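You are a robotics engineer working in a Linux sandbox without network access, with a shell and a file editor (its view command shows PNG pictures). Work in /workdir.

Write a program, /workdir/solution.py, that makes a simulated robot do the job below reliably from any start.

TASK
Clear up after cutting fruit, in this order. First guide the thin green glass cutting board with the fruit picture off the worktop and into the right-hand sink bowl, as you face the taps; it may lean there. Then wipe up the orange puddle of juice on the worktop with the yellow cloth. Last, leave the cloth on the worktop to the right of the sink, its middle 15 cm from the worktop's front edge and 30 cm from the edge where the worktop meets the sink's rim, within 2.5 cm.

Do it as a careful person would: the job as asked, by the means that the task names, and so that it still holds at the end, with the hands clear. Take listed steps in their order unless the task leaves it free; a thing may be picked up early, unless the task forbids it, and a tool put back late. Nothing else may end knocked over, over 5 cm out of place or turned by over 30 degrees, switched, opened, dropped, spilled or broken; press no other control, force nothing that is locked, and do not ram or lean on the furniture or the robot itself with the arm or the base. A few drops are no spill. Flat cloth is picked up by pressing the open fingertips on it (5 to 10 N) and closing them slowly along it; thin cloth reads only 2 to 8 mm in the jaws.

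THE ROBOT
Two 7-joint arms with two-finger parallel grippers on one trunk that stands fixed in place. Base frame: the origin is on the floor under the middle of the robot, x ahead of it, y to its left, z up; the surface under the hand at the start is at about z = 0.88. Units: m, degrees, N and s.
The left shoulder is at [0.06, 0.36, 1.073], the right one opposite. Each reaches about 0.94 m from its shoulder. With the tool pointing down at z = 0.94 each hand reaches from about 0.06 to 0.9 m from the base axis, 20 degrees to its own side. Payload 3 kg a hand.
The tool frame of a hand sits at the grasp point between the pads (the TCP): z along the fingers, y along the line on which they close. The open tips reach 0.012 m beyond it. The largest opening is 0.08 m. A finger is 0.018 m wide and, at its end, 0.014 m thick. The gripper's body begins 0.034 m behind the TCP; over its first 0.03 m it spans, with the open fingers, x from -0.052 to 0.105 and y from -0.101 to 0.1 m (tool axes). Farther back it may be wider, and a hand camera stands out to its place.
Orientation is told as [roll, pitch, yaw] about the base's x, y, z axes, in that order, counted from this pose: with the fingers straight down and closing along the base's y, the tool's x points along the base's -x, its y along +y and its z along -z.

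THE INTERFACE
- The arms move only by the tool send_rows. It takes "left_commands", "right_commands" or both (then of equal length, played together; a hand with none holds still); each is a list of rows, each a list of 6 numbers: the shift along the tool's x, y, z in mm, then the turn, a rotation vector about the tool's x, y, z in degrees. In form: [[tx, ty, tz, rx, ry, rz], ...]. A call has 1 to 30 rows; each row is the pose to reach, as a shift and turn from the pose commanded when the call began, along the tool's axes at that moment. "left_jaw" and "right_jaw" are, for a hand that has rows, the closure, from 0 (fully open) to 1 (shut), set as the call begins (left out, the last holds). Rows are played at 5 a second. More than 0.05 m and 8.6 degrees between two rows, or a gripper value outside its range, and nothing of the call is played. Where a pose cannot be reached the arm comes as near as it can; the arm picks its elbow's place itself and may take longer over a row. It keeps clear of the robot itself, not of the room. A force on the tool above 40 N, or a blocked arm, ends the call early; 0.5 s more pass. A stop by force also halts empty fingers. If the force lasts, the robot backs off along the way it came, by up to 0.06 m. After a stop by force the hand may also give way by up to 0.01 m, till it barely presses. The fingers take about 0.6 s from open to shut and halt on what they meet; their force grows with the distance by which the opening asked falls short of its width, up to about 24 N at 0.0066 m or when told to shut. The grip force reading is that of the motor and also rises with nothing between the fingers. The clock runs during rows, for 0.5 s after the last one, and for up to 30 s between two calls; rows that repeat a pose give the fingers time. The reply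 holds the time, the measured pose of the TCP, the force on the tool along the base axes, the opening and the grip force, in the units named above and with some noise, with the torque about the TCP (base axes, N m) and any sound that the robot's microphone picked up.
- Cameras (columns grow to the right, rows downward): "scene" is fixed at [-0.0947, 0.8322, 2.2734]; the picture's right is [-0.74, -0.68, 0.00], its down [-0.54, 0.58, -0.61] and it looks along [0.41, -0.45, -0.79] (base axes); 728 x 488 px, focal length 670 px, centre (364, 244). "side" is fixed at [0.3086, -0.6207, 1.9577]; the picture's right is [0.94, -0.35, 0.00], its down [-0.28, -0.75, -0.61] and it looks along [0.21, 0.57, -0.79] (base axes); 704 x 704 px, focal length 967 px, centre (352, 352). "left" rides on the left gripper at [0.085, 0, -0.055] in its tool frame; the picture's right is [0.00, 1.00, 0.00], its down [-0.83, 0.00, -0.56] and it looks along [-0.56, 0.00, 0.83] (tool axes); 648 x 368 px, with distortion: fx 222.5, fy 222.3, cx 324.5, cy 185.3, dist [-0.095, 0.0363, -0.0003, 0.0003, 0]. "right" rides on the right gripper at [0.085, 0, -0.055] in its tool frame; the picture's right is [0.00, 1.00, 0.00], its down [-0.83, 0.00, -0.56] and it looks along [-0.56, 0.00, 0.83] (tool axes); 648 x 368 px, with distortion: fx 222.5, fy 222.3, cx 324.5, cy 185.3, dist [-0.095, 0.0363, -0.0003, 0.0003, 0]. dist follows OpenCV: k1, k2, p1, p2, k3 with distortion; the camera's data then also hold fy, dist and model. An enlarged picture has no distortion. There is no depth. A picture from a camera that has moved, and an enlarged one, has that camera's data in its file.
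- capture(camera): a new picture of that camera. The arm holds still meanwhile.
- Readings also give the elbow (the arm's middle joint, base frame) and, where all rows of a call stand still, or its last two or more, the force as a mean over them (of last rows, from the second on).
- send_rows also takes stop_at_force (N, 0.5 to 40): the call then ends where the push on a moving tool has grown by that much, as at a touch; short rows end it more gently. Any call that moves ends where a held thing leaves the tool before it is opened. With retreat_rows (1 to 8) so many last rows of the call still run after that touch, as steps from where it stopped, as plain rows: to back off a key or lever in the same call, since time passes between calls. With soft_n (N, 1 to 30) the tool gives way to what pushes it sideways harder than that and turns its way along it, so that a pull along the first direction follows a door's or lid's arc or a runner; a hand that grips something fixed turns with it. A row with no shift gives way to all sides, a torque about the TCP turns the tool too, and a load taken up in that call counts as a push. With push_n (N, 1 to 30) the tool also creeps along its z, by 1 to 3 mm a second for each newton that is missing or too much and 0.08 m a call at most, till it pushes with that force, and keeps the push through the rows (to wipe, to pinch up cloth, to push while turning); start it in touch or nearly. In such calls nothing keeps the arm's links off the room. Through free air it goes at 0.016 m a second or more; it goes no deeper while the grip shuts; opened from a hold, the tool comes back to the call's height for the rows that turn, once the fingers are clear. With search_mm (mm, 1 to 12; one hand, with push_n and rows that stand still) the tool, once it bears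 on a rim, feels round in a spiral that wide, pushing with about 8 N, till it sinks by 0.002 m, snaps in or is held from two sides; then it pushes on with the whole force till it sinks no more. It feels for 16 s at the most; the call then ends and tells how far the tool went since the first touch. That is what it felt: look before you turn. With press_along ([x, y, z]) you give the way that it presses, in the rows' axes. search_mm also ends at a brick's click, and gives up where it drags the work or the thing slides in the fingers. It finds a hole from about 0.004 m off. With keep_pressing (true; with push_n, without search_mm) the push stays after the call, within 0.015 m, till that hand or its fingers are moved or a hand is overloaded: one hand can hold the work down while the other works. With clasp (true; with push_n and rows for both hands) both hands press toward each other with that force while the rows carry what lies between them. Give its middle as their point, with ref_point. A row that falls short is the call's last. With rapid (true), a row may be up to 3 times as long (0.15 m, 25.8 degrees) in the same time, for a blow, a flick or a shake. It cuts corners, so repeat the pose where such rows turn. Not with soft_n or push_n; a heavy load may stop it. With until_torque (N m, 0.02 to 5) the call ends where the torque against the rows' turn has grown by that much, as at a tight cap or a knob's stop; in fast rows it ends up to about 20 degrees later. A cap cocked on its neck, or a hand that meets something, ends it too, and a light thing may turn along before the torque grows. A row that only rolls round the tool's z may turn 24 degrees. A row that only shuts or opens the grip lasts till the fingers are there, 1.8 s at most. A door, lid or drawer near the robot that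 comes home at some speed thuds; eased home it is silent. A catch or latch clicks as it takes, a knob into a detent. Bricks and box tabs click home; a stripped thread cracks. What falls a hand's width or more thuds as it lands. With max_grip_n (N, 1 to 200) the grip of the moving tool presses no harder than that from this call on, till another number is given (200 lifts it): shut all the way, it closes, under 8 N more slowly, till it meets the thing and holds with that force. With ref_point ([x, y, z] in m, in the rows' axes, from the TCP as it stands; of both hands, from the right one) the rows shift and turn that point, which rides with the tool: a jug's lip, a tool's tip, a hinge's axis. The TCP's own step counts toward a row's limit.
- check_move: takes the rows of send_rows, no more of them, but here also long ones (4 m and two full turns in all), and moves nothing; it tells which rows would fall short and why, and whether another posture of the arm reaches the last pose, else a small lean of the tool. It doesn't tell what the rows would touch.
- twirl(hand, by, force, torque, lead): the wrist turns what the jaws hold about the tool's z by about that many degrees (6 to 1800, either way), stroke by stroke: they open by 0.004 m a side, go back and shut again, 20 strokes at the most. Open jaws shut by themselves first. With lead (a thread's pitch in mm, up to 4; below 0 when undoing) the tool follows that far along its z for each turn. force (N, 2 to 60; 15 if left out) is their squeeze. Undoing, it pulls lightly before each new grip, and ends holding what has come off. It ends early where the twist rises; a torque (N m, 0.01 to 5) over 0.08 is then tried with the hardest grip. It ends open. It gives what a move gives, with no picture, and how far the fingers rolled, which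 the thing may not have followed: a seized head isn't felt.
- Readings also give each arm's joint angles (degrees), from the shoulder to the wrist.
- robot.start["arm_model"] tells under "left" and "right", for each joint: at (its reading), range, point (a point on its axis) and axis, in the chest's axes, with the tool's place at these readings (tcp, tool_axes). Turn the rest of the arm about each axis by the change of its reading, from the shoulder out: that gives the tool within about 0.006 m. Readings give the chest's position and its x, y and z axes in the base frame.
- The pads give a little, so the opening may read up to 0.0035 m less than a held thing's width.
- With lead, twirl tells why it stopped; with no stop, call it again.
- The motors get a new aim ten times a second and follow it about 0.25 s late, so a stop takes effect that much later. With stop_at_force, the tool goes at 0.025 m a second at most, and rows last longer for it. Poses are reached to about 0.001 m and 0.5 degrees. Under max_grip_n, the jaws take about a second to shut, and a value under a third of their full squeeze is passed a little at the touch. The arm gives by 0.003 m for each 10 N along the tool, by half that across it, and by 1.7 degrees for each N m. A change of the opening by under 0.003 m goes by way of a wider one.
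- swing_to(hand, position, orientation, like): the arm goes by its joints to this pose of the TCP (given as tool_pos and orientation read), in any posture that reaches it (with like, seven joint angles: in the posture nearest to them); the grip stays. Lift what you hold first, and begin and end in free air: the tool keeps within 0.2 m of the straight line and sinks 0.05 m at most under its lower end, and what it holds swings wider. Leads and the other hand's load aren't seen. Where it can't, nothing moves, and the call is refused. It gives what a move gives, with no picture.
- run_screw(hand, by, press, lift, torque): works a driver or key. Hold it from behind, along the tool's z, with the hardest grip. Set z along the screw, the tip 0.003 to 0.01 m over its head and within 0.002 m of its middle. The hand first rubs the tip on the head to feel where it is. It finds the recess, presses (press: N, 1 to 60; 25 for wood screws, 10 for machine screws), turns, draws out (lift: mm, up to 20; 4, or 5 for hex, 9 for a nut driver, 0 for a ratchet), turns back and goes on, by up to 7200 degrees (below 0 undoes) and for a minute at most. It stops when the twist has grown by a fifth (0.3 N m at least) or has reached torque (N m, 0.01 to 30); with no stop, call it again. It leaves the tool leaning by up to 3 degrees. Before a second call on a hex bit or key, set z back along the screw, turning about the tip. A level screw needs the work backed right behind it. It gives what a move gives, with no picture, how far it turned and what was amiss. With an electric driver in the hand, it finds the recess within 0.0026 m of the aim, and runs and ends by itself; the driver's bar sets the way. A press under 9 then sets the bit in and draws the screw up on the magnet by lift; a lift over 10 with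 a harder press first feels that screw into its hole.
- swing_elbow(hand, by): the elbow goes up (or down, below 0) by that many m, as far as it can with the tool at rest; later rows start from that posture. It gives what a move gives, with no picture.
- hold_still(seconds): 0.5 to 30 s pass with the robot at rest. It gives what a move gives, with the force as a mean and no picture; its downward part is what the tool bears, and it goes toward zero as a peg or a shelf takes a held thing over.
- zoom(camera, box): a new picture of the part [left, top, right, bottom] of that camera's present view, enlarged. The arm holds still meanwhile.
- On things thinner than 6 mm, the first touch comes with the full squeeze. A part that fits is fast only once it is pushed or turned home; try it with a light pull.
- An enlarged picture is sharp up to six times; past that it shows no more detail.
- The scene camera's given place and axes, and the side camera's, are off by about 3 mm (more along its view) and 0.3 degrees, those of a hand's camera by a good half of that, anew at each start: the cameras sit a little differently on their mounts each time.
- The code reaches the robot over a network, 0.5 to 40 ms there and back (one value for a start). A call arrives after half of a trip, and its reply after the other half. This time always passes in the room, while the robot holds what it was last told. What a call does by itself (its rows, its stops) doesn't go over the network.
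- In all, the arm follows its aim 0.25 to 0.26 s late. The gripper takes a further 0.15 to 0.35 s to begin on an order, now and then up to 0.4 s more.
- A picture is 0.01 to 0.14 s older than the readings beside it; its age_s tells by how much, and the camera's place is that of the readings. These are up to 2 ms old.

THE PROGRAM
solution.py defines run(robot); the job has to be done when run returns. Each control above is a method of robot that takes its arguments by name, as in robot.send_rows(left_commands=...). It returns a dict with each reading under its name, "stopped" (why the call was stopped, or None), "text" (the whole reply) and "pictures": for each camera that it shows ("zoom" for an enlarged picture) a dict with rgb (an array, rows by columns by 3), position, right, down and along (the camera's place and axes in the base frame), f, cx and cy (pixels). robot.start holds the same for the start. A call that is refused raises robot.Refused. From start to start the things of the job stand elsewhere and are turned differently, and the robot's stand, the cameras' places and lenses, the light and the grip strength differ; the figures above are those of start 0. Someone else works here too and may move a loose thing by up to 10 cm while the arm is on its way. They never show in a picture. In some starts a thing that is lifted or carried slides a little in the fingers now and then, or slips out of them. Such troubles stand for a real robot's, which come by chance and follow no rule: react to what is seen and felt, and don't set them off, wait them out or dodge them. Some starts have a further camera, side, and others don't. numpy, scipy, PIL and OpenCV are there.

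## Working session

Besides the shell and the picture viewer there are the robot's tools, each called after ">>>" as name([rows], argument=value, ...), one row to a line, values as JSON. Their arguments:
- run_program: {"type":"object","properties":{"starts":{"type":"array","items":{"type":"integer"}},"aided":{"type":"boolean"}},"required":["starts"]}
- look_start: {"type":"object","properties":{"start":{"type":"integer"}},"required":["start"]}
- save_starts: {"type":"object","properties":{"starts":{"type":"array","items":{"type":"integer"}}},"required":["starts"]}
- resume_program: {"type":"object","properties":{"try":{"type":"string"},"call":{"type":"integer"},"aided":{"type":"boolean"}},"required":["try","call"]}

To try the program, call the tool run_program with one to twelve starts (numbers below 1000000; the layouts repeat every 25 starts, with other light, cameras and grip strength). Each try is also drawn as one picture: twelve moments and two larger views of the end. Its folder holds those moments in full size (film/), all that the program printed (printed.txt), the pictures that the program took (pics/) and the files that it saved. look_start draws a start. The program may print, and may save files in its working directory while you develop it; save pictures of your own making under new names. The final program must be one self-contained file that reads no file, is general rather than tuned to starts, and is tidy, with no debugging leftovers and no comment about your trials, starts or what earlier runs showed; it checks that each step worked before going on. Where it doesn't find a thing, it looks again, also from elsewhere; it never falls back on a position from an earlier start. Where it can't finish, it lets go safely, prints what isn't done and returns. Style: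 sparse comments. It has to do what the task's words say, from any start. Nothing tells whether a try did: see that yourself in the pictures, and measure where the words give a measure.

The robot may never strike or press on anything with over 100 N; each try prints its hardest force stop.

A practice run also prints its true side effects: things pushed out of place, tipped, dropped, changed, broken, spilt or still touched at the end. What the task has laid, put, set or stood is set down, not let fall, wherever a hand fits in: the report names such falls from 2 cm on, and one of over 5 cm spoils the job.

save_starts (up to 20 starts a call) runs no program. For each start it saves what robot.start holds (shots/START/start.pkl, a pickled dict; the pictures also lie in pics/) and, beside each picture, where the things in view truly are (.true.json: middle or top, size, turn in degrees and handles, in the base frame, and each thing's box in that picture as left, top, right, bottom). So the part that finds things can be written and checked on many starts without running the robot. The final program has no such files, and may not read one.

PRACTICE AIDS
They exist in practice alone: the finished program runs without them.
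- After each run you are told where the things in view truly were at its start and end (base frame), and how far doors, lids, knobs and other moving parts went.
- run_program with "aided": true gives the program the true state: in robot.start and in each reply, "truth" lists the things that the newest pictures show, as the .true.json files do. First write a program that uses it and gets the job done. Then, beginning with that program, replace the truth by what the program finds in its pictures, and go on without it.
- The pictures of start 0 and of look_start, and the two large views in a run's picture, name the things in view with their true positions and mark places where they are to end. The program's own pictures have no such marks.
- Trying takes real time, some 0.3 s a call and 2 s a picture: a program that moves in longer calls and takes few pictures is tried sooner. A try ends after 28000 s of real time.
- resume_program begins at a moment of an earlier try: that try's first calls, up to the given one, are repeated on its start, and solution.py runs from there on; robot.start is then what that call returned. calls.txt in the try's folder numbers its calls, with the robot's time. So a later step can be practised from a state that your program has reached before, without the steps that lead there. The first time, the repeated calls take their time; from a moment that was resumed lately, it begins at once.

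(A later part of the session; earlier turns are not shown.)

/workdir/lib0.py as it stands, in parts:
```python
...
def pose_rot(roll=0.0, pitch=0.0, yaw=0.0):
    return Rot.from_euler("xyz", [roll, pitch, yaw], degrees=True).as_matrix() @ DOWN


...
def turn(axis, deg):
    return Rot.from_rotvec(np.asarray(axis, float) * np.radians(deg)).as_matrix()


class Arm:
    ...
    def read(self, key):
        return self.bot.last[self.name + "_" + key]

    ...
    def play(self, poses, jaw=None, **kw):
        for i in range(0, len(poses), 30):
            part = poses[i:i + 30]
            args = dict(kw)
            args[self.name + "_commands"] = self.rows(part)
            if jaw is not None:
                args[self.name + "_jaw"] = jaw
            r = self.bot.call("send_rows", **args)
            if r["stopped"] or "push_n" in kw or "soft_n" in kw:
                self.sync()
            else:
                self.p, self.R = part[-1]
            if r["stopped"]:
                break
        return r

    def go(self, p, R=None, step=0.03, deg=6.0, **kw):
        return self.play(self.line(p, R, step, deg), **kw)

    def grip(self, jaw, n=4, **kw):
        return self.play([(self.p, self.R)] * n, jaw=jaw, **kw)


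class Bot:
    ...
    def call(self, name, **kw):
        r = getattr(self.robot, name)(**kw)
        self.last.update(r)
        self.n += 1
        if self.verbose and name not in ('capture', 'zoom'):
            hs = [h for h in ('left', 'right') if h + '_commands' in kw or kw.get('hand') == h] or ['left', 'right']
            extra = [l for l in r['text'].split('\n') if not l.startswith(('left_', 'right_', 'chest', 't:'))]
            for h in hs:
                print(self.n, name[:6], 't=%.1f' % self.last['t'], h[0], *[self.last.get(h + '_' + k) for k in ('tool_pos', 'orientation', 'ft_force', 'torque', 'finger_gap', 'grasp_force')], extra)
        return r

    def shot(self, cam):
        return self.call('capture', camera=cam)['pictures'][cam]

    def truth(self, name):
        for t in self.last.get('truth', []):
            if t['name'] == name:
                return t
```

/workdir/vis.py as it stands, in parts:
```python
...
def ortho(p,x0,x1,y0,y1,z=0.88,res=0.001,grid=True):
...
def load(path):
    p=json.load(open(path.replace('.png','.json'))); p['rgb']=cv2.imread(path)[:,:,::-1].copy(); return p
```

```bash
cd /workdir && ls runs/002_start0 runs/002_start0/pics; sed -e 's/"[a-z]* joints allow[^"]*",\? \?//' runs/002_start0/printed.txt | cut -c1-230 | head -75
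```

```text
runs/002_start0:
calls.txt
film
film.png
pics
printed.txt
solution.py

runs/002_start0/pics:
000_left.json
000_left.png
000_right.json
000_right.png
000_scene.json
000_scene.png
000_side.json
000_side.png
002_left.json
002_left.png
063_right.json
063_right.png
064_side.json
064_side.png
['Refused', 'start']
<class 'list'> [{'name': 'glass cutting board', 'centre': [0.615, -0.141, 0.882], 'size': [0.349, 0.252, 0.004], 'yaw': -90.0, 'tilt': 0, 'foot_top_z': [0.88, 0.884]}, {'name': 'right sink bowl', 'top': [0.782, 0.396, 0.727], 'siz
1 send_r t=2.0 l [0.7173, 0.3811, 1.1222] [0.1, 24.7, 0.1] [0.9, 0.1, -0.6] [0.0, 0.0, 0.01] 0.08 0.0 ['left hand out of reach, approached as far as the arm can: row 5 (row 5: the arm is stretched; short by 0.019 m and 3.0 degrees
t: 2.0
left_tool_pos: [0.7173, 0.3811, 1.1222]
left_orientation: [0.1, 24.7, 0.1]
left_ft_force: [0.9, 0.1, -0.6]
left_torque: [0.0, 0.0, 0.01]
left_finger_gap: 0.08
left_grasp_force: 0.0
left_joint angles: [-0.7, 49.7, -2.2, 32.7, 0.7, 122.3, -2.3]
left_elbow: [0.3539, 0.3667, 1.2128]
left hand out of reach, approached as far as the arm can: row 5 (row 5: the arm is stretched; short by 0.019 m and 3.0 degrees)
right_tool_pos: [0.61, -0.1622, 1.0845]
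right_orientation: [0.0, 0.0, 0.0]
right_ft_force: [0.9, -0.2, -0.9]
right_torque: [0.0, 0.0, -0.01]
right_finger_gap: 0.0801
right_grasp_force: 0.0
right_joint angles: [14.8, 5.7, 5.2, 109.4, -0.6, 64.9, 20.2]
right_elbow: [0.1676, -0.3239, 1.3768]
left joints allow a turn about the tool's z of: [210.0, -120.0]
chest position: [-0.0001, -0.0001, 1.0727]
chest axes: [[1.0, 0.0, 0.0], [0.0, 1.0, 0.0], [0.0, 0.0, 1.0]]
dict_keys(['stopped', 'text', 't', 'left_tool_pos', 'left_orientation', 'left_ft_force', 'left_torque', 'left_finger_gap', 'left_grasp_force', 'left_joint angles', 'left_elbow', 'left hand out of reach, approached as far as the ar
3 send_r t=4.0 l [0.6949, 0.3827, 0.9979] [0.0, -8.6, 0.1] [-0.4, -0.3, 0.9] [-0.01, -0.03, -0.01] 0.0 18.7 []
4 send_r t=5.9 l [0.786, 0.3823, 0.8118] [0.0, -9.0, 0.1] [0.3, -0.6, 0.1] [-0.01, -0.02, -0.02] 0.0 18.4 []
5 send_r t=9.9 l [0.7979, 0.3815, 0.7404] [0.0, -9.1, 0.1] [-0.8, -0.3, 0.3] [0.03, 0.0, 0.02] 0.0 18.5 ["stopped in row 17 (left hand): the force on the tool changed by as much as was asked; the commanded pose now lies on the row
6 send_r t=11.0 l [0.7804, 0.3963, 0.8009] [-0.1, -9.1, 0.1] [0.7, -0.5, -0.4] [0.01, 0.0, 0.01] 0.0 20.1 []
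7 send_r t=12.5 l [0.6986, 0.396, 0.8014] [0.0, -9.7, 0.0] [3.4, -1.1, -0.2] [0.11, 0.13, 0.21] 0.0099 2.0 ['stops so far: 1, the hardest at 40 N', 'stopped in row 4 (left hand): the force on the tool passed its limit at 40 N (the
8 send_r t=13.5 l [0.6984, 0.3959, 0.8009] [0.0, -9.4, 0.0] [-0.1, 1.5, -0.1] [-0.03, 0.05, -0.04] 0.0002 0.0 ['stops so far: 1, the hardest at 40 N', "stopped in row 2 (left hand): the force on the tool changed by as much as was 
9 send_r t=14.4 l [0.6983, 0.3963, 0.805] [0.3, -9.9, 0.0] [4.0, 1.2, 1.6] [-0.09, 0.4, -0.07] 0.0002 0.1 ['stops so far: 2, the hardest at 59 N', 'stopped in row 1 (left hand): the force on the tool passed its limit at 59 N (the 
10 send_r t=16.4 l [0.8828, 0.3945, 0.7991] [-0.1, -10.0, 0.0] [-0.5, -0.3, -0.6] [-0.01, -0.03, -0.01] 0.0002 0.0 ['stops so far: 2, the hardest at 59 N']
11 send_r t=19.8 l [0.8815, 0.3942, 0.7407] [-0.1, -10.2, 0.0] [-2.2, 0.4, 1.9] [0.03, 0.07, 0.03] 0.0002 0.0 ['stops so far: 2, the hardest at 59 N', "stopped in row 14 (left hand): the force on the tool changed by as much as was
12 send_r t=20.7 l [0.8817, 0.3957, 0.7985] [-0.1, -10.2, 0.0] [0.5, 0.0, -0.3] [-0.01, 0.01, 0.01] 0.0002 0.1 ['stops so far: 2, the hardest at 59 N']
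13 send_r t=23.2 l [0.7216, 0.3959, 0.9989] [-0.1, -10.3, 0.0] [0.1, -0.4, -0.3] [0.02, -0.03, -0.03] 0.0002 0.0 ['stops so far: 2, the hardest at 59 N']
14 send_r t=25.8 l [0.749, 0.1209, 0.907] [0.1, -10.2, 0.1] [0.0, -0.5, 1.5] [-0.03, 0.02, -0.04] 0.0002 0.1 ['stops so far: 2, the hardest at 59 N']
15 send_r t=27.5 l [0.7497, 0.1206, 0.8939] [-0.1, -10.2, 0.0] [0.6, 0.7, 0.1] [0.02, 0.04, -0.02] 0.0002 0.1 ['stops so far: 2, the hardest at 59 N', "stopped in row 6 (left hand): the force on the tool changed by as much as was 
16 send_r t=28.2 l [0.7504, 0.1197, 0.9089] [-0.1, -10.2, 0.0] [0.5, -0.2, -0.2] [0.01, -0.03, 0.03] 0.0002 0.1 ['stops so far: 2, the hardest at 59 N']
17 send_r t=29.2 l [0.7475, 0.1757, 0.9095] [-0.2, -10.3, 0.0] [-0.5, 0.0, 0.5] [0.0, 0.01, 0.03] 0.0002 0.1 ['stops so far: 2, the hardest at 59 N']
18 send_r t=30.9 l [0.7501, 0.1754, 0.896] [-0.1, -10.2, 0.0] [-0.4, -0.2, 0.1] [0.01, -0.04, -0.03] 0.0002 0.0 ['stops so far: 2, the hardest at 59 N', "stopped in row 6 (left hand): the force on the tool changed by as much as wa
19 send_r t=31.6 l [0.7498, 0.1752, 0.9102] [-0.1, -10.2, 0.0] [0.9, 0.2, -0.7] [-0.04, 0.01, -0.01] 0.0002 0.0 ['stops so far: 2, the hardest at 59 N']
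20 send_r t=32.5 l [0.7498, 0.1888, 0.9105] [-0.1, -10.2, 0.0] [-0.2, -0.6, 0.0] [0.02, -0.02, 0.03] 0.0002 0.0 ['stops so far: 2, the hardest at 59 N']
21 send_r t=34.2 l [0.7495, 0.1898, 0.8963] [-0.1, -10.2, 0.0] [-0.3, 0.6, 0.0] [-0.06, 0.0, 0.01] 0.0002 0.1 ['stops so far: 2, the hardest at 59 N', "stopped in row 6 (left hand): the force on the tool changed by as much as was 
22 send_r t=34.9 l [0.7499, 0.1903, 0.9091] [-0.1, -10.2, 0.0] [0.0, -0.6, 0.0] [0.0, 0.0, -0.01] 0.0002 0.1 ['stops so far: 2, the hardest at 59 N']
23 send_r t=35.7 l [0.7508, 0.2042, 0.9092] [-0.1, -10.2, 0.0] [-0.3, 0.7, 0.2] [0.0, 0.03, 0.02] 0.0002 0.0 ['stops so far: 2, the hardest at 59 N']
24 send_r t=37.4 l [0.7503, 0.2037, 0.8964] [-0.1, -10.2, 0.0] [-1.2, 0.1, -0.1] [-0.01, -0.01, 0.0] 0.0002 0.0 ['stops so far: 2, the hardest at 59 N', "stopped in row 6 (left hand): the force on the tool changed by as much as wa
25 send_r t=38.1 l [0.7507, 0.2051, 0.9096] [-0.1, -10.2, 0.0] [0.1, 0.1, 0.3] [-0.01, 0.0, 0.01] 0.0002 0.1 ['stops so far: 2, the hardest at 59 N']
26 send_r t=38.9 l [0.7497, 0.2201, 0.9098] [-0.1, -10.3, 0.0] [-0.2, 0.5, -1.0] [0.01, 0.01, 0.03] 0.0002 0.2 ['stops so far: 2, the hardest at 59 N']
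27 send_r t=40.5 l [0.7503, 0.2211, 0.8961] [-0.1, -10.2, 0.0] [0.8, 0.0, 0.3] [0.01, -0.03, 0.01] 0.0002 0.1 ['stops so far: 2, the hardest at 59 N', "stopped in row 6 (left hand): the force on the tool changed by as much as was 
28 send_r t=41.3 l [0.7499, 0.2186, 0.9087] [-0.1, -10.2, 0.0] [0.5, 0.3, -0.1] [-0.02, -0.01, -0.02] 0.0002 0.1 ['stops so far: 2, the hardest at 59 N']
29 send_r t=42.0 l [0.7497, 0.2332, 0.9098] [-0.1, -10.2, 0.0] [-0.7, -0.7, 1.4] [0.05, 0.0, -0.01] 0.0002 0.2 ['stops so far: 2, the hardest at 59 N']
30 send_r t=45.2 l [0.7493, 0.2349, 0.8622] [-0.1, -10.2, 0.0] [-0.4, -0.1, 0.4] [-0.02, -0.01, 0.01] 0.0002 0.1 ['stops so far: 2, the hardest at 59 N']
31 send_r t=46.1 l [0.7491, 0.2346, 0.9099] [-0.1, -10.2, 0.0] [0.0, -0.8, -0.4] [0.03, 0.01, 0.03] 0.0002 0.1 ['stops so far: 2, the hardest at 59 N']
32 send_r t=48.8 l [0.7504, 0.5402, 0.9095] [-0.2, -10.2, -0.1] [0.0, -0.4, -0.2] [0.05, 0.06, 0.05] 0.0002 0.0 ['stops so far: 2, the hardest at 59 N']
33 send_r t=50.5 l [0.7504, 0.5392, 0.8962] [0.0, -10.2, 0.0] [0.3, -0.6, -0.2] [0.02, 0.0, -0.02] 0.0002 0.1 ['stops so far: 2, the hardest at 59 N', "stopped in row 6 (left hand): the force on the tool changed by as much as was 
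34 send_r t=51.2 l [0.749, 0.5401, 0.908] [-0.1, -10.2, 0.0] [0.3, 1.1, -0.3] [0.0, 0.01, -0.03] 0.0002 0.1 ['stops so far: 2, the hardest at 59 N']
35 send_r t=52.0 l [0.7498, 0.555, 0.9097] [-0.1, -10.2, 0.0] [0.4, 0.0, -0.4] [0.04, 0.01, 0.04] 0.0002 0.1 ['stops so far: 2, the hardest at 59 N']
36 send_r t=53.7 l [0.7495, 0.5556, 0.896] [-0.1, -10.2, 0.0] [-0.6, -0.5, -0.5] [-0.01, 0.01, 0.02] 0.0002 0.1 ['stops so far: 2, the hardest at 59 N', "stopped in row 6 (left hand): the force on the tool changed by as much as wa
37 send_r t=54.4 l [0.7496, 0.5559, 0.9096] [-0.1, -10.2, 0.0] [0.0, -0.1, -0.9] [0.03, 0.02, 0.03] 0.0002 0.1 ['stops so far: 2, the hardest at 59 N']
38 send_r t=55.2 l [0.7511, 0.5699, 0.91] [-0.1, -10.2, 0.0] [0.0, -0.5, 0.7] [0.02, 0.01, 0.04] 0.0002 0.0 ['stops so far: 2, the hardest at 59 N']
39 send_r t=56.8 l [0.7508, 0.5699, 0.8962] [-0.1, -10.2, 0.0] [-0.8, -1.0, 0.7] [-0.01, 0.0, 0.01] 0.0002 0.0 ['stops so far: 2, the hardest at 59 N', "stopped in row 6 (left hand): the force on the tool changed by as much as was
40 send_r t=57.6 l [0.7491, 0.5705, 0.9093] [-0.1, -10.2, 0.0] [0.0, 0.1, 0.0] [0.0, 0.02, -0.02] 0.0002 0.1 ['stops so far: 2, the hardest at 59 N']
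41 send_r t=60.3 l [0.5996, 0.3511, 1.0987] [0.0, -10.3, 0.1] [0.4, 0.8, -0.2] [-0.03, 0.01, 0.01] 0.0002 0.0 ['stops so far: 2, the hardest at 59 N']
42 send_r t=62.0 r [0.6529, -0.1404, 0.9211] [0.0, 0.0, 0.0] [0.0, 0.2, 1.0] [0.0, -0.02, 0.02] 0.0801 0.0 ['stops so far: 2, the hardest at 59 N']
43 send_r t=64.3 r [0.6543, -0.1413, 0.8963] [0.0, 0.0, 0.0] [-0.2, -1.2, 0.7] [0.0, -0.01, -0.02] 0.0801 0.1 ['stops so far: 2, the hardest at 59 N', "stopped in row 8 (right hand): the force on the tool changed by as much as was
44 send_r t=65.8 r [0.6544, -0.1412, 0.8963] [0.0, 0.0, 0.0] [-4.3, -1.4, 12.5] [0.01, 0.13, 0.01] 0.08 0.0 ['stops so far: 2, the hardest at 59 N']
45 send_r t=67.2 r [0.6428, -0.1407, 0.8963] [0.0, -0.5, 0.0] [5.4, 0.2, 11.1] [-0.08, 0.03, 0.04] 0.0801 0.0 ['stops so far: 2, the hardest at 59 N']
46 send_r t=68.5 r [0.6276, -0.1403, 0.8963] [0.0, -0.5, 0.1] [5.7, 0.6, 14.4] [-0.09, 0.04, 0.04] 0.0801 0.1 ['stops so far: 2, the hardest at 59 N']
47 send_r t=69.8 r [0.6118, -0.1402, 0.8962] [0.0, -0.3, 0.1] [2.3, 0.9, 12.3] [-0.08, 0.08, 0.03] 0.0801 0.0 ['stops so far: 2, the hardest at 59 N']
48 send_r t=71.2 r [0.5971, -0.1405, 0.8961] [0.0, -0.4, 0.0] [4.4, -0.6, 11.8] [-0.1, 0.06, 0.04] 0.08 0.1 ['stops so far: 2, the hardest at 59 N']
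49 send_r t=72.9 r [0.5939, -0.1416, 1.0383] [0.0, 0.0, 0.0] [0.2, -0.4, 0.2] [-0.02, 0.02, 0.01] 0.0801 0.1 ['stops so far: 2, the hardest at 59 N']
{'name': 'glass cutting board', 'centre': [0.557, -0.141, 0.882], 'size': [0.349, 0.252, 0.004], 'yaw': -90.0, 'tilt': 0, 'foot_top_z': [0.88, 0.884]}
```

View /workdir/runs/002_start0/film.png

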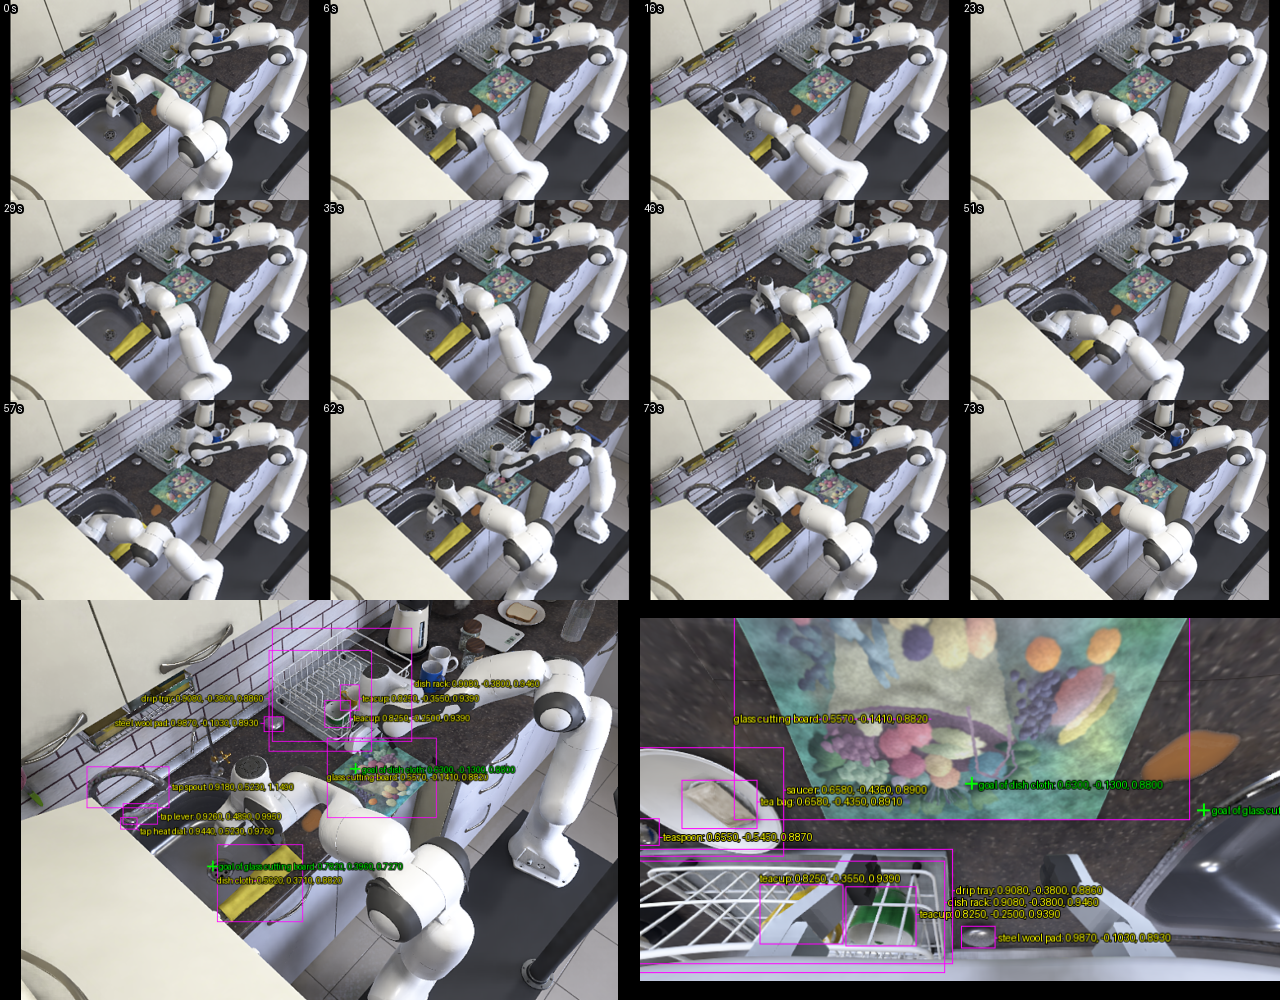

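```bash
cd /workdir
python3 - <<'E'
s=open('lib0.py').read()
s=s.replace('''if r["stopped"] or "push_n" in kw or "soft_n" in kw:''','''if r["stopped"] or "push_n" in kw or "soft_n" in kw or "out of reach" in r["text"]:''')
s=s.replace('''extra = [l for l in r['text'].split('\\n') if not l.startswith(('left_', 'right_', 'chest', 't:'))]''','''extra = [l[:110] for l in r['text'].split('\\n') if not l.startswith(('left_', 'right_', 'chest', 't:', 'stops so far')) and 'joints allow' not in l]''')
open('lib0.py','w').write(s)
E
cat > e2.py <<'E'
def run(robot):
    b = Bot(robot)
    L, R = b.left, b.right
    L.go([0.45, 0.45, 1.15])
    B = np.array(b.truth('glass cutting board')['centre'])
    R.go([B[0]-0.0, B[1]-0.03, 0.92], jaw=0.0)
    R.go([B[0]-0.0, B[1]-0.03, 0.88], step=0.004, stop_at_force=3)
    R.grip(0.0, n=5, push_n=12)
    R.go(R.p + [-0.008, 0, 0], step=0.005, push_n=12)
    R.go(R.p + [0, 0.10, 0], step=0.005, push_n=12)
    b.shot('side')
    for i in range(8):
        R.go(R.p + [0, 0.01, 0], step=0.003, push_n=12)
    b.shot('side')
    print(b.truth('glass cutting board'))
    R.go(R.p + [0, -0.17, 0], step=0.008, push_n=12)
    R.go(R.p + [0, 0, 0.15])
    b.shot('right'); b.shot('side')
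    print(b.truth('glass cutting board'))
E
cat lib0.py e2.py > solution.py
```

```text
(no output)
```

>>> run_program(starts=[1], aided=true)

```text
start 1: the program ran to its end; ended at 31 s after 20 calls; force stops 1, the hardest at 40 N; side effects: none; picture: runs/003_start1/film.png
truly, at the start (base frame, m): glass cutting board middle [0.565, -0.141, 0.882], turned -90.0 degrees; right sink bowl top [0.732, 0.396, 0.727], turned -90.0 degrees; dish cloth middle [0.513, 0.371, 0.882]; sink side worktop top [0.6, -0.12, 0.88], turned -90.0 degrees; teacup middle [0.775, -0.25, 0.939], turned -20.0 degrees; tap spout middle [0.868, 0.523, 1.149], turned to 0.0 degrees (shut 0.0, open -100.0); teacup middle [0.775, -0.355, 0.939], turned 25.0 degrees; tap lever middle [0.876, 0.489, 0.995], turned to -0.0 degrees (shut 0.0, open 25.0)
truly, at the end (base frame, m): glass cutting board middle [0.559, -0.19, 0.882], turned -90.0 degrees; right sink bowl top [0.732, 0.396, 0.727], turned -90.0 degrees; dish cloth middle [0.513, 0.371, 0.882]; sink side worktop top [0.6, -0.12, 0.88], turned -90.0 degrees; teacup middle [0.775, -0.25, 0.939], turned -20.0 degrees; teacup middle [0.775, -0.355, 0.939], turned 25.0 degrees; tea bag middle [0.608, -0.435, 0.891]; saucer middle [0.608, -0.435, 0.89], turned -90.0 degrees; right burner knob middle [0.333, 0.698, 0.9], turned to 0.0 degrees (shut 0.0, open 180.0); dish rack middle [0.858, -0.38, 0.946], turned -90.0 degrees; drip tray middle [0.858, -0.38, 0.886], turned -90.0 degrees; steel wool pad middle [0.937, -0.103, 0.893]; teaspoon middle [0.605, -0.545, 0.887], turned -18.0 degrees; tap spout middle [0.868, 0.523, 1.149], turned to 0.0 degrees (shut 0.0, open -100.0); green bottle lid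 middle [0.745, 0.747, 0.996], turned -90.0 degrees
truly, parts that move: tap spout turns from 0 (shut) to -100 (open) degrees: 0 at the start, 0 to 0 on the way, 0 at the end; tap lever turns from 0 (shut) to 25 (open) degrees: -0 at the start, -0 to -0 on the way, -0 at the end; pan cupboard door turns from 0 (shut) to 95 (open) degrees: 0 at the start, 0 to 0 on the way, 0 at the end; filter tap handle turns from 0 (shut) to 90 (open) degrees: 0 at the start, 0 to 0 on the way, 0 at the end; right burner knob turns from 0 (shut) to 180 (open) degrees: 0 at the start, 0 to 0 on the way, 0 at the end; back burner knob turns from 0 (shut) to 180 (open) degrees: 0 at the start, 0 to 0 on the way, 0 at the end
1 send_r t=1.7 l [0.4501, 0.4493, 1.1495] [-0.1, -0.1, -0.1] [0.7, 0.7, 0.0] [0.01, 0.01, 0.02] 0.0801 0.1 []
2 send_r t=4.0 r [0.5645, -0.1709, 0.9199] [0.1, 0.0, 0.0] [0.2, -0.1, 0.0] [-0.05, -0.03, 0.01] 0.0799 0.2 []
3 send_r t=6.2 r [0.5649, -0.1709, 0.8961] [0.0, 0.0, 0.0] [-0.5, 0.4, 0.6] [0.01, 0.0, 0.05] 0.0799 0.0 ['stopped in row 8 (right hand): the force on the tool changed by as much as was asked; the commanded pose now l']
4 send_r t=7.8 r [0.5649, -0.1708, 0.8961] [0.0, 0.0, 0.0] [-3.4, -1.7, 11.7] [-0.01, 0.12, 0.0] 0.0799 0.0 []
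5 send_r t=8.7 r [0.5601, -0.1716, 0.8963] [0.0, -0.4, -0.3] [5.4, -0.2, 11.4] [-0.06, 0.0, -0.06] 0.0799 0.1 []
6 send_r t=13.3 r [0.5577, -0.0719, 0.8962] [0.0, -0.1, 0.0] [-0.4, -3.4, 12.9] [-0.05, 0.12, 0.04] 0.0798 0.0 []
8 send_r t=14.7 r [0.5576, -0.0614, 0.8963] [0.0, -0.2, 0.1] [0.3, -0.9, 11.8] [-0.07, 0.08, -0.04] 0.0798 0.1 []
9 send_r t=16.0 r [0.5579, -0.0526, 0.8962] [0.0, -0.1, 0.0] [0.7, -3.1, 12.2] [-0.03, 0.08, 0.07] 0.0798 0.1 []
10 send_r t=17.4 r [0.5578, -0.0424, 0.8962] [0.0, -0.1, -0.1] [0.5, -1.4, 8.7] [0.34, 0.03, -0.02] 0.0797 0.0 []
11 send_r t=18.6 r [0.5576, -0.0392, 0.8961] [0.0, 0.0, 0.0] [0.8, 0.1, 0.6] [0.02, 0.0, -0.01] 0.08 0.1 ['stopped in row 4 (right hand): the force on the tool passed its limit at 40 N (the readings are from after the']
12 send_r t=19.9 r [0.5581, -0.0294, 0.8962] [0.0, 0.0, 0.0] [-3.8, -3.0, 13.1] [0.01, 0.12, 0.03] 0.0795 0.0 []
13 send_r t=21.2 r [0.5585, -0.0189, 0.8962] [0.0, -0.1, 0.0] [-0.8, -0.2, 11.7] [-0.5, 0.12, 0.01] 0.0797 0.0 []
14 send_r t=22.6 r [0.5587, -0.0095, 0.8962] [0.0, 0.0, 0.0] [-1.3, -2.6, 8.4] [-0.32, 0.12, -0.08] 0.0794 0.1 []
15 send_r t=23.9 r [0.5585, 0.0006, 0.8962] [0.0, -0.1, 0.0] [1.3, -2.9, 9.9] [-0.16, 0.05, 0.07] 0.0797 0.0 []
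{'name': 'glass cutting board', 'centre': [0.559, -0.025, 0.882], 'size': [0.349, 0.252, 0.004], 'yaw': -90.0, 'tilt': 0, 'foot_top_z': [0.88, 0.884]}
17 send_r t=28.9 r [0.5584, -0.1665, 0.8964] [0.0, -0.1, 0.1] [-1.0, -1.3, 13.7] [0.46, 0.06, 0.05] 0.0792 0.2 []
18 send_r t=30.6 r [0.5571, -0.1706, 1.0427] [0.0, -0.1, 0.0] [-0.1, 0.0, 0.0] [0.0, 0.0, 0.03] 0.0798 0.0 []
{'name': 'glass cutting board', 'centre': [0.559, -0.19, 0.882], 'size': [0.349, 0.252, 0.004], 'yaw': -90.0, 'tilt': 0, 'foot_top_z': [0.88, 0.884]}
```

```bash
cd /workdir && ls runs/003_start1/pics; python3 -c "
from vis import *
import glob
ims=[ortho(load(f),0.38,0.8,-0.4,0.45) for f in sorted(glob.glob('runs/003_start1/pics/*side.png'))]
cv2.imwrite('pics/o.png',np.vstack([np.hstack(ims[:2]),np.hstack(ims[2:4])]))
"
```

```text
000_left.json
000_left.png
000_right.json
000_right.png
000_scene.json
000_scene.png
000_side.json
000_side.png
009_side.json
009_side.png
020_side.json
020_side.png
024_right.json
024_right.png
025_side.json
025_side.png
```

View /workdir/pics/o.png

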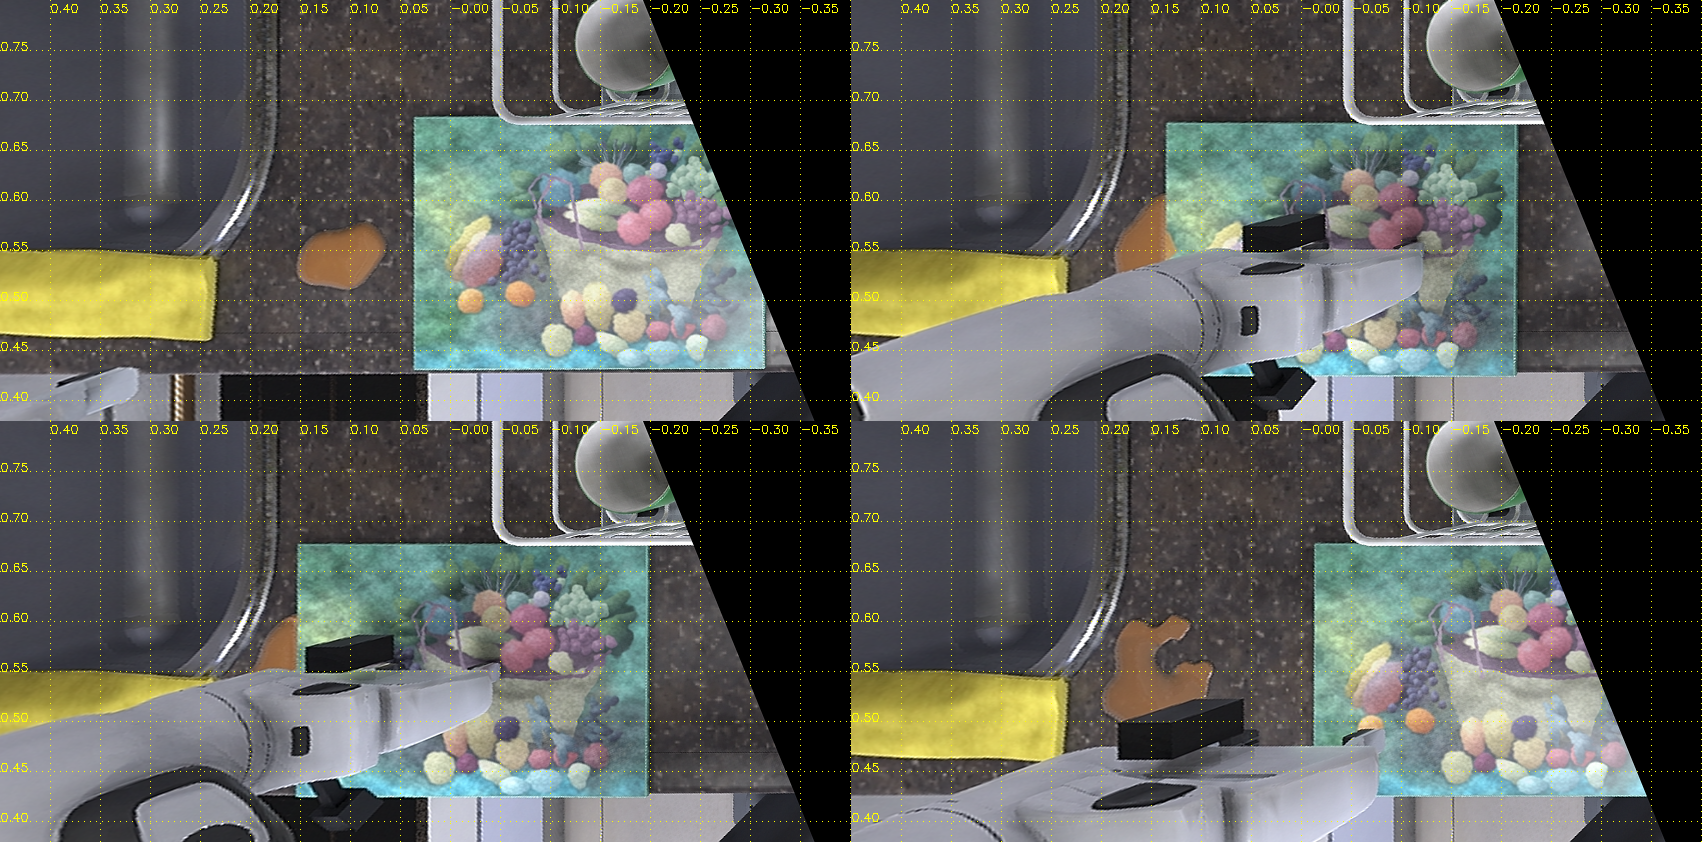

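```bash
cd /workdir
cat > kin.py <<'E'
import numpy as np,pickle
from scipy.spatial.transform import Rotation as Rot
from scipy.optimize import least_squares
from lib0 import pose_rot,turn,rpy_of
st=pickle.load(open('shots/0/start.pkl','rb'))
def fk(hand,q,full=False):
    m=st['arm_model'][hand]; R=np.eye(3); t=np.array([0,0,1.073]); pts=[]
    for a,p,ax,qq in zip(m['at'],m['point'],m['axis'],q):
        p=np.array(p); ax=np.array(ax)/np.linalg.norm(ax); Q=turn(ax,qq-a)
        pts.append(R@p+t)
        t=t+R@(p-Q@p); R=R@Q
    P=R@np.array(m['tcp'])+t; T=R@np.array(m['tool_axes']).T
    return (P,T,pts) if full else (P,T)
def ik(hand,p,R,q0,w=1e-4,margin=3):
    rg=np.array(st['arm_model'][hand]['range']); lo,hi=rg[:,0]+margin,rg[:,1]-margin
    q0=np.clip(q0,lo+.1,hi-.1)
    def f(q):
        P,T=fk(hand,q); return np.r_[P-p,0.3*Rot.from_matrix(T@R.T).as_rotvec(),w*(q-q0)*0.1]
    s=least_squares(f,q0,bounds=(lo,hi),max_nfev=60)
    return s.x,np.linalg.norm(s.fun[:6])
def sols(hand,p,R,n=25,seed=0):
    rg=np.array(st['arm_model'][hand]['range']); rs=np.random.RandomState(seed); out=[]
    for i in range(n):
        q,e=ik(hand,np.array(p),R,rs.uniform(rg[:,0],rg[:,1])*0.8)
        if e<0.002:
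            mg=np.min(np.minimum(q-rg[:,0],rg[:,1]-q)); out.append((mg,q))
    return sorted(out,key=lambda a:-a[0])
E
cat > k1.py <<'E'
from kin import *
np.set_printoptions(precision=2,suppress=True,linewidth=160)
# tool z -> +x, tool y -> +-z
for name,p in (('s0',[0.435,-0.141,0.882]),('s2',[0.385,-0.191,0.882])):
  for yaw in (90,-90):
   for az in (0,-30):
    R=turn([0,0,1],az)@turn([0,1,0],-90)@pose_rot(0,0,yaw)
    print(name,yaw,az,'tool x',R[:,0],'z',R[:,2])
    for mg,q in sols('left',p,R,16)[:4]:
        P,T,pts=fk('left',q,True); print('   ',round(mg),q.round(),'elbow',pts[3],'wrist',pts[4])
E
time python3 k1.py
```

```text
s0 90 0 tool x [-0. -1. -0.] z [ 1.  0. -0.]
    57 [  83.   38.  -14.  117. -103.   75. -112.] elbow [0.11 0.11 1.27] wrist [ 0.23 -0.11  0.96]
    50 [  56.   38.   15.  118. -114.   89. -116.] elbow [0.19 0.13 1.27] wrist [ 0.23 -0.1   0.96]
    44 [  42.   42.   30.  119. -120.   96. -119.] elbow [0.23 0.15 1.26] wrist [ 0.23 -0.1   0.96]
    32 [ -54.  -67.  117.  118.  -71.   37. -114.] elbow [-0.06  0.07  1.16] wrist [ 0.23 -0.1   0.96]
s0 90 -30 tool x [-0.5  -0.87 -0.  ] z [ 0.87 -0.5  -0.  ]
    34 [ -53.  -65.  117.  124. -129.   39.  -66.] elbow [-0.06  0.07  1.17] wrist [ 0.24 -0.07  0.96]
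    30 [ -51.  -69.  115.  124. -128.   36.  -63.] elbow [-0.07  0.07  1.15] wrist [ 0.24 -0.07  0.96]
    25 [ -49.  -74.  112.  123. -128.   32.  -59.] elbow [-0.09  0.07  1.13] wrist [ 0.23 -0.08  0.96]
    8 [  29.   35.   31.  132. -156.   82. -113.] elbow [0.25 0.21 1.29] wrist [ 0.27 -0.01  0.96]
s0 -90 0 tool x [-0.  1. -0.] z [ 1.  0. -0.]
    52 [  78.   38.   -9.  117. -105.   78.   67.] elbow [0.12 0.11 1.27] wrist [ 0.23 -0.11  0.96]
    50 [ 99.  42. -31. 117. -96.  66.  69.] elbow [0.06 0.09 1.26] wrist [ 0.23 -0.11  0.96]
    45 [  45.   41.   27.  119. -119.   95.   62.] elbow [0.22 0.15 1.26] wrist [ 0.23 -0.1   0.96]
    40 [-59. -59. 124. 117. -80.  46.  68.] elbow [-0.03  0.07  1.2 ] wrist [ 0.23 -0.11  0.96]
s0 -90 -30 tool x [ 0.5   0.87 -0.  ] z [ 0.87 -0.5  -0.  ]
    16 [ -64.  -49.  128.  127. -133.   52.  103.] elbow [0.   0.09 1.24] wrist [ 0.25 -0.05  0.97]
    14 [  47.   31.   14.  131. -150.   78.   75.] elbow [0.2  0.18 1.3 ] wrist [ 0.27 -0.02  0.97]
    13 [ 119.   53.  -56.  126. -132.   48.  106.] elbow [-0.02  0.08  1.22] wrist [ 0.24 -0.06  0.97]
    12 [  42.   32.   19.  132. -152.   79.   73.] elbow [0.22 0.18 1.3 ] wrist [ 0.27 -0.01  0.97]
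s2 90 0 tool x [-0. -1. -0.] z [ 1.  0. -0.]
    57 [  89.   42.  -14.  111.  -96.   77. -117.] elbow [0.08 0.09 1.26] wrist [ 0.18 -0.15  0.96]
    56 [  63.   42.   15.  111. -108.   92. -119.] elbow [0.16 0.11 1.26] wrist [ 0.18 -0.15  0.96]
    30 [ -50.  -69.  118.  113.  -59.   41. -124.] elbow [-0.08  0.08  1.15] wrist [ 0.18 -0.14  0.95]
    24 [ -46.  -75.  114.  114.  -50.   36. -129.] elbow [-0.1   0.08  1.12] wrist [ 0.18 -0.14  0.95]
s2 90 -30 tool x [-0.5  -0.87 -0.  ] z [ 0.87 -0.5  -0.  ]
    31 [ -48.  -68.  115.  120. -117.   34.  -75.] elbow [-0.09  0.08  1.16] wrist [ 0.19 -0.11  0.97]
    30 [ -47.  -69.  115.  120. -117.   33.  -74.] elbow [-0.09  0.08  1.16] wrist [ 0.19 -0.11  0.97]
    27 [ -46.  -72.  113.  119. -116.   29.  -72.] elbow [-0.1   0.08  1.14] wrist [ 0.19 -0.11  0.97]
    5 [ -40.  -94.  102.  115. -114.   11.  -57.] elbow [-0.13  0.1   1.03] wrist [ 0.18 -0.13  0.96]
s2 -90 0 tool x [-0.  1. -0.] z [ 1.  0. -0.]
    56 [ 89.  42. -14. 111. -96.  77.  63.] elbow [0.08 0.09 1.26] wrist [ 0.18 -0.15  0.96]
    51 [  54.   44.   25.  112. -113.   97.   59.] elbow [0.19 0.12 1.25] wrist [ 0.18 -0.15  0.96]
    37 [-55. -62. 124. 112. -68.  48.  59.] elbow [-0.06  0.08  1.18] wrist [ 0.18 -0.15  0.96]
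    35 [127.  64. -58. 112. -65.  45.  58.] elbow [-0.07  0.08  1.17] wrist [ 0.18 -0.14  0.96]
s2 -90 -30 tool x [ 0.5   0.87 -0.  ] z [ 0.87 -0.5  -0.  ]
    29 [  80.   33.  -10.  125. -135.   70.   79.] elbow [0.11 0.12 1.29] wrist [ 0.21 -0.07  0.97]
    22 [ 123.   54.  -54.  122. -122.   46.   97.] elbow [-0.04  0.09  1.22] wrist [ 0.2  -0.1   0.97]
    19 [  46.   35.   23.  127. -145.   81.   68.] elbow [0.21 0.16 1.29] wrist [ 0.22 -0.06  0.96]
    17 [  41.   36.   28.  128. -147.   83.   66.] elbow [0.22 0.17 1.28] wrist [ 0.22 -0.06  0.96]
real	0m34.202s
user	0m30.223s
sys	0m0.228s
```

```bash
cd /workdir && cat > e3.py <<'E'
def run(robot):
    b = Bot(robot)
    L, R = b.left, b.right
    B = np.array(b.truth('glass cutting board')['centre'])
    S = np.array(b.truth('right sink bowl')['top'])
    xf = S[0] - 0.302
    R.go([B[0]+0.03, B[1], 0.92], jaw=0.0)
    R.go([B[0]+0.03, B[1], 0.88], step=0.004, stop_at_force=3)
    R.grip(0.0, n=3, push_n=10)
    R.go(R.p + [-0.068, 0, 0], step=0.005, push_n=10)
    R.go(R.p + [0, 0, 0.15])
    b.shot('right')
    B = np.array(b.truth('glass cutting board')['centre'])
    print(B)
    R.go([0.45, -0.52, 1.12])
    G = turn([0, 1, 0], -90) @ pose_rot(0, 0, -90)
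    edge = B[0] - 0.126
    L.go([0.42, 0.1, 1.08], pose_rot(0, 0, -90))
    print(L.read('joint angles'))
    L.go([edge - 0.04, B[1], 1.0], G, jaw=0.4)
    print(L.read('joint angles'))
    L.go([edge - 0.04, B[1], 0.882], G)
    print(L.read('joint angles'))
    b.shot('left')
    L.go([edge + 0.025, B[1], 0.882], G, step=0.005, stop_at_force=5)
    L.grip(1.0, n=6)
    b.shot('left'); b.shot('scene')
    ln = 0.252 - 0.025
    far0 = edge + 0.252
    for a0 in range(0, 90, 15):
        ps = []
        for a in np.arange(a0 + 3, a0 + 15.1, 3):
            fx = far0 + (xf + 0.09 - far0) * (a / 90) ** 2
            r = np.radians(a)
            ps.append((np.array([fx - ln * np.cos(r), B[1], 0.882 + ln * np.sin(r) - 0.002 * a / 90]), turn([0, 1, 0], a) @ G))
        L.play(ps)
        print(L.read('joint angles'))
    L.go(L.p + [0, 0, 0.015], step=0.005)
    b.call('hold_still', seconds=1)
    b.shot('scene'); b.shot('left')
    print(b.truth('glass cutting board'))
E
cat lib0.py e3.py > solution.py
```

```text
(no output)
```

>>> run_program(starts=[1], aided=true)

```text
start 1: the program ran to its end; ended at 43 s after 25 calls; force stops 0; side effects: glass board is still touched; picture: runs/004_start1/film.png
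truly, at the start (base frame, m): glass cutting board middle [0.565, -0.141, 0.882], turned -90.0 degrees; right sink bowl top [0.732, 0.396, 0.727], turned -90.0 degrees; dish cloth middle [0.513, 0.371, 0.882]; sink side worktop top [0.6, -0.12, 0.88], turned -90.0 degrees; teacup middle [0.775, -0.25, 0.939], turned -20.0 degrees; tap spout middle [0.868, 0.523, 1.149], turned to 0.0 degrees (shut 0.0, open -100.0); teacup middle [0.775, -0.355, 0.939], turned 25.0 degrees; tap lever middle [0.876, 0.489, 0.995], turned to -0.0 degrees (shut 0.0, open 25.0)
truly, at the end (base frame, m): glass cutting board middle [0.521, -0.141, 1.021], turned -90.0 degrees; right sink bowl top [0.732, 0.396, 0.727], turned -90.0 degrees; dish cloth middle [0.513, 0.371, 0.882]; sink side worktop top [0.6, -0.12, 0.88], turned -90.0 degrees; tea bag middle [0.608, -0.435, 0.891]; saucer middle [0.608, -0.435, 0.89], turned -90.0 degrees; teaspoon middle [0.605, -0.545, 0.887], turned -18.0 degrees; mug middle [0.635, -0.645, 0.927], turned 170.0 degrees; teacup middle [0.775, -0.25, 0.939], turned -20.0 degrees; mug middle [0.665, -0.745, 0.927], turned -155.0 degrees; teacup middle [0.775, -0.355, 0.939], turned 25.0 degrees; sugar jar lid middle [0.6, -0.85, 0.987], turned -105.0 degrees; cutlery drawer middle [0.498, -0.666, 0.743], slid to 0.0 (shut 0.0, open 0.4); sugar jar middle [0.6, -0.85, 0.934], turned -105.0 degrees
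truly, parts that move: tap spout turns from 0 (shut) to -100 (open) degrees: 0 at the start, 0 to 0 on the way, 0 at the end; tap lever turns from 0 (shut) to 25 (open) degrees: -0 at the start, -0 to -0 on the way, -0 at the end; filter tap handle turns from 0 (shut) to 90 (open) degrees: 0 at the start, 0 to 0 on the way, 0 at the end; pan cupboard door turns from 0 (shut) to 95 (open) degrees: 0 at the start, 0 to 0 on the way, 0 at the end; cutlery drawer slides from 0 (shut) to 400 (open) mm: 0 at the start, 0 to 0 on the way, 0 at the end
[0.5286, -0.1412, 0.8963] [0.0, -0.3, -0.2] [2.7, -1.0, 11.2] [-0.08, 0.07, -0.06] 0.0798 0.1 []
5 send_r t=10.8 r [0.5286, -0.1408, 1.0407] [0.0, 0.0, 0.0] [-0.1, 0.5, 0.3] [0.02, -0.01, 0.01] 0.0799 0.1 []
[ 0.5   -0.142  0.882]
7 send_r t=14.2 r [0.4503, -0.5213, 1.1162] [0.1, 0.0, 0.1] [0.8, 0.8, -0.1] [-0.03, 0.0, 0.0] 0.0799 0.1 []
8 send_r t=17.8 l [0.4197, 0.1006, 1.0796] [0.0, 0.1, -90.3] [0.5, 0.4, 0.5] [-0.02, 0.03, -0.03] 0.0801 0.1 []
[24.2, -18.6, 10.9, 136.9, 3.8, 61.4, -57.5]
9 send_r t=22.6 l [0.3338, -0.1417, 0.9998] [90.0, 0.1, -90.2] [0.5, -0.7, 0.7] [-0.02, 0.0, 0.0] 0.048 0.0 []
[39.9, 24.3, 44.2, 128.9, -106.6, 98.9, 54.2]
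10 send_r t=23.9 l [0.3323, -0.1418, 0.8829] [90.1, 0.0, -90.2] [-0.6, 0.1, -0.3] [0.0, 0.0, 0.03] 0.048 0.1 []
[47.1, 41.8, 36.5, 123.7, -112.3, 106.0, 63.3]
12 send_r t=27.9 l [0.3985, -0.1414, 0.8831] [89.9, 0.1, -90.2] [0.5, -0.6, 0.4] [0.04, 0.02, -0.03] 0.048 0.1 []
13 send_r t=30.4 l [0.3986, -0.1412, 0.882] [90.0, 0.0, -90.2] [0.2, -0.5, -0.3] [-0.04, -0.02, 0.03] 0.004 28.9 []
16 send_r t=32.0 l [0.4033, -0.1433, 0.9386] [75.3, 0.1, -90.0] [0.4, 0.6, -4.2] [0.12, -0.35, 0.11] 0.004 29.3 []
[32.7, 28.7, 40.8, 124.1, -107.9, 81.6, 52.1]
17 send_r t=33.6 l [0.4176, -0.1419, 0.9946] [60.1, 0.1, -90.1] [0.7, 0.3, -4.0] [0.09, -0.14, -0.01] 0.004 28.6 []
[20.6, 18.6, 47.6, 122.9, -92.3, 63.1, 37.2]
18 send_r t=35.1 l [0.4388, -0.1421, 1.0405] [45.3, 0.1, -90.0] [1.7, 0.3, -5.5] [0.38, -0.14, -0.11] 0.004 29.4 []
[12.3, 13.8, 50.7, 118.3, -70.9, 52.3, 16.7]
19 send_r t=36.9 l [0.4652, -0.1409, 1.0773] [30.1, -0.2, -90.1] [0.8, -1.1, -4.5] [0.44, -0.13, -0.28] 0.004 29.3 []
[5.6, 14.9, 54.1, 110.5, -48.4, 53.1, -5.4]
20 send_r t=38.4 l [0.4922, -0.1409, 1.0996] [15.3, -0.2, -90.0] [-0.2, 0.4, -4.4] [0.05, -0.12, -0.07] 0.004 28.8 []
[3.8, 22.3, 56.0, 97.9, -34.8, 64.2, -19.4]
21 send_r t=40.0 l [0.52, -0.142, 1.1074] [0.3, -0.3, -90.0] [0.3, -1.1, -2.4] [0.22, -0.06, 0.04] 0.004 29.2 []
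[7.1, 33.5, 55.0, 80.8, -27.5, 79.2, -27.5]
22 send_r t=41.1 l [0.52, -0.1419, 1.122] [-0.2, -0.3, -90.0] [0.6, -0.6, -8.1] [0.02, -0.03, 0.0] 0.004 28.5 []
23 hold_s t=42.6 l [0.5204, -0.1421, 1.1219] [0.2, 0.0, -90.0] [-1.1, -0.4, -8.5] [0.03, -0.04, 0.0] 0.004 29.4 []
23 hold_s t=42.6 r [0.4504, -0.5211, 1.1161] [0.0, 0.0, 0.0] [0.8, -0.3, -0.1] [-0.02, 0.0, 0.01] 0.0799 0.0 []
{'name': 'glass cutting board', 'centre': [0.521, -0.141, 1.021], 'size': [0.349, 0.252, 0.004], 'yaw': -90.0, 'tilt': 90, 'foot_top_z': [0.894, 1.148]}
```

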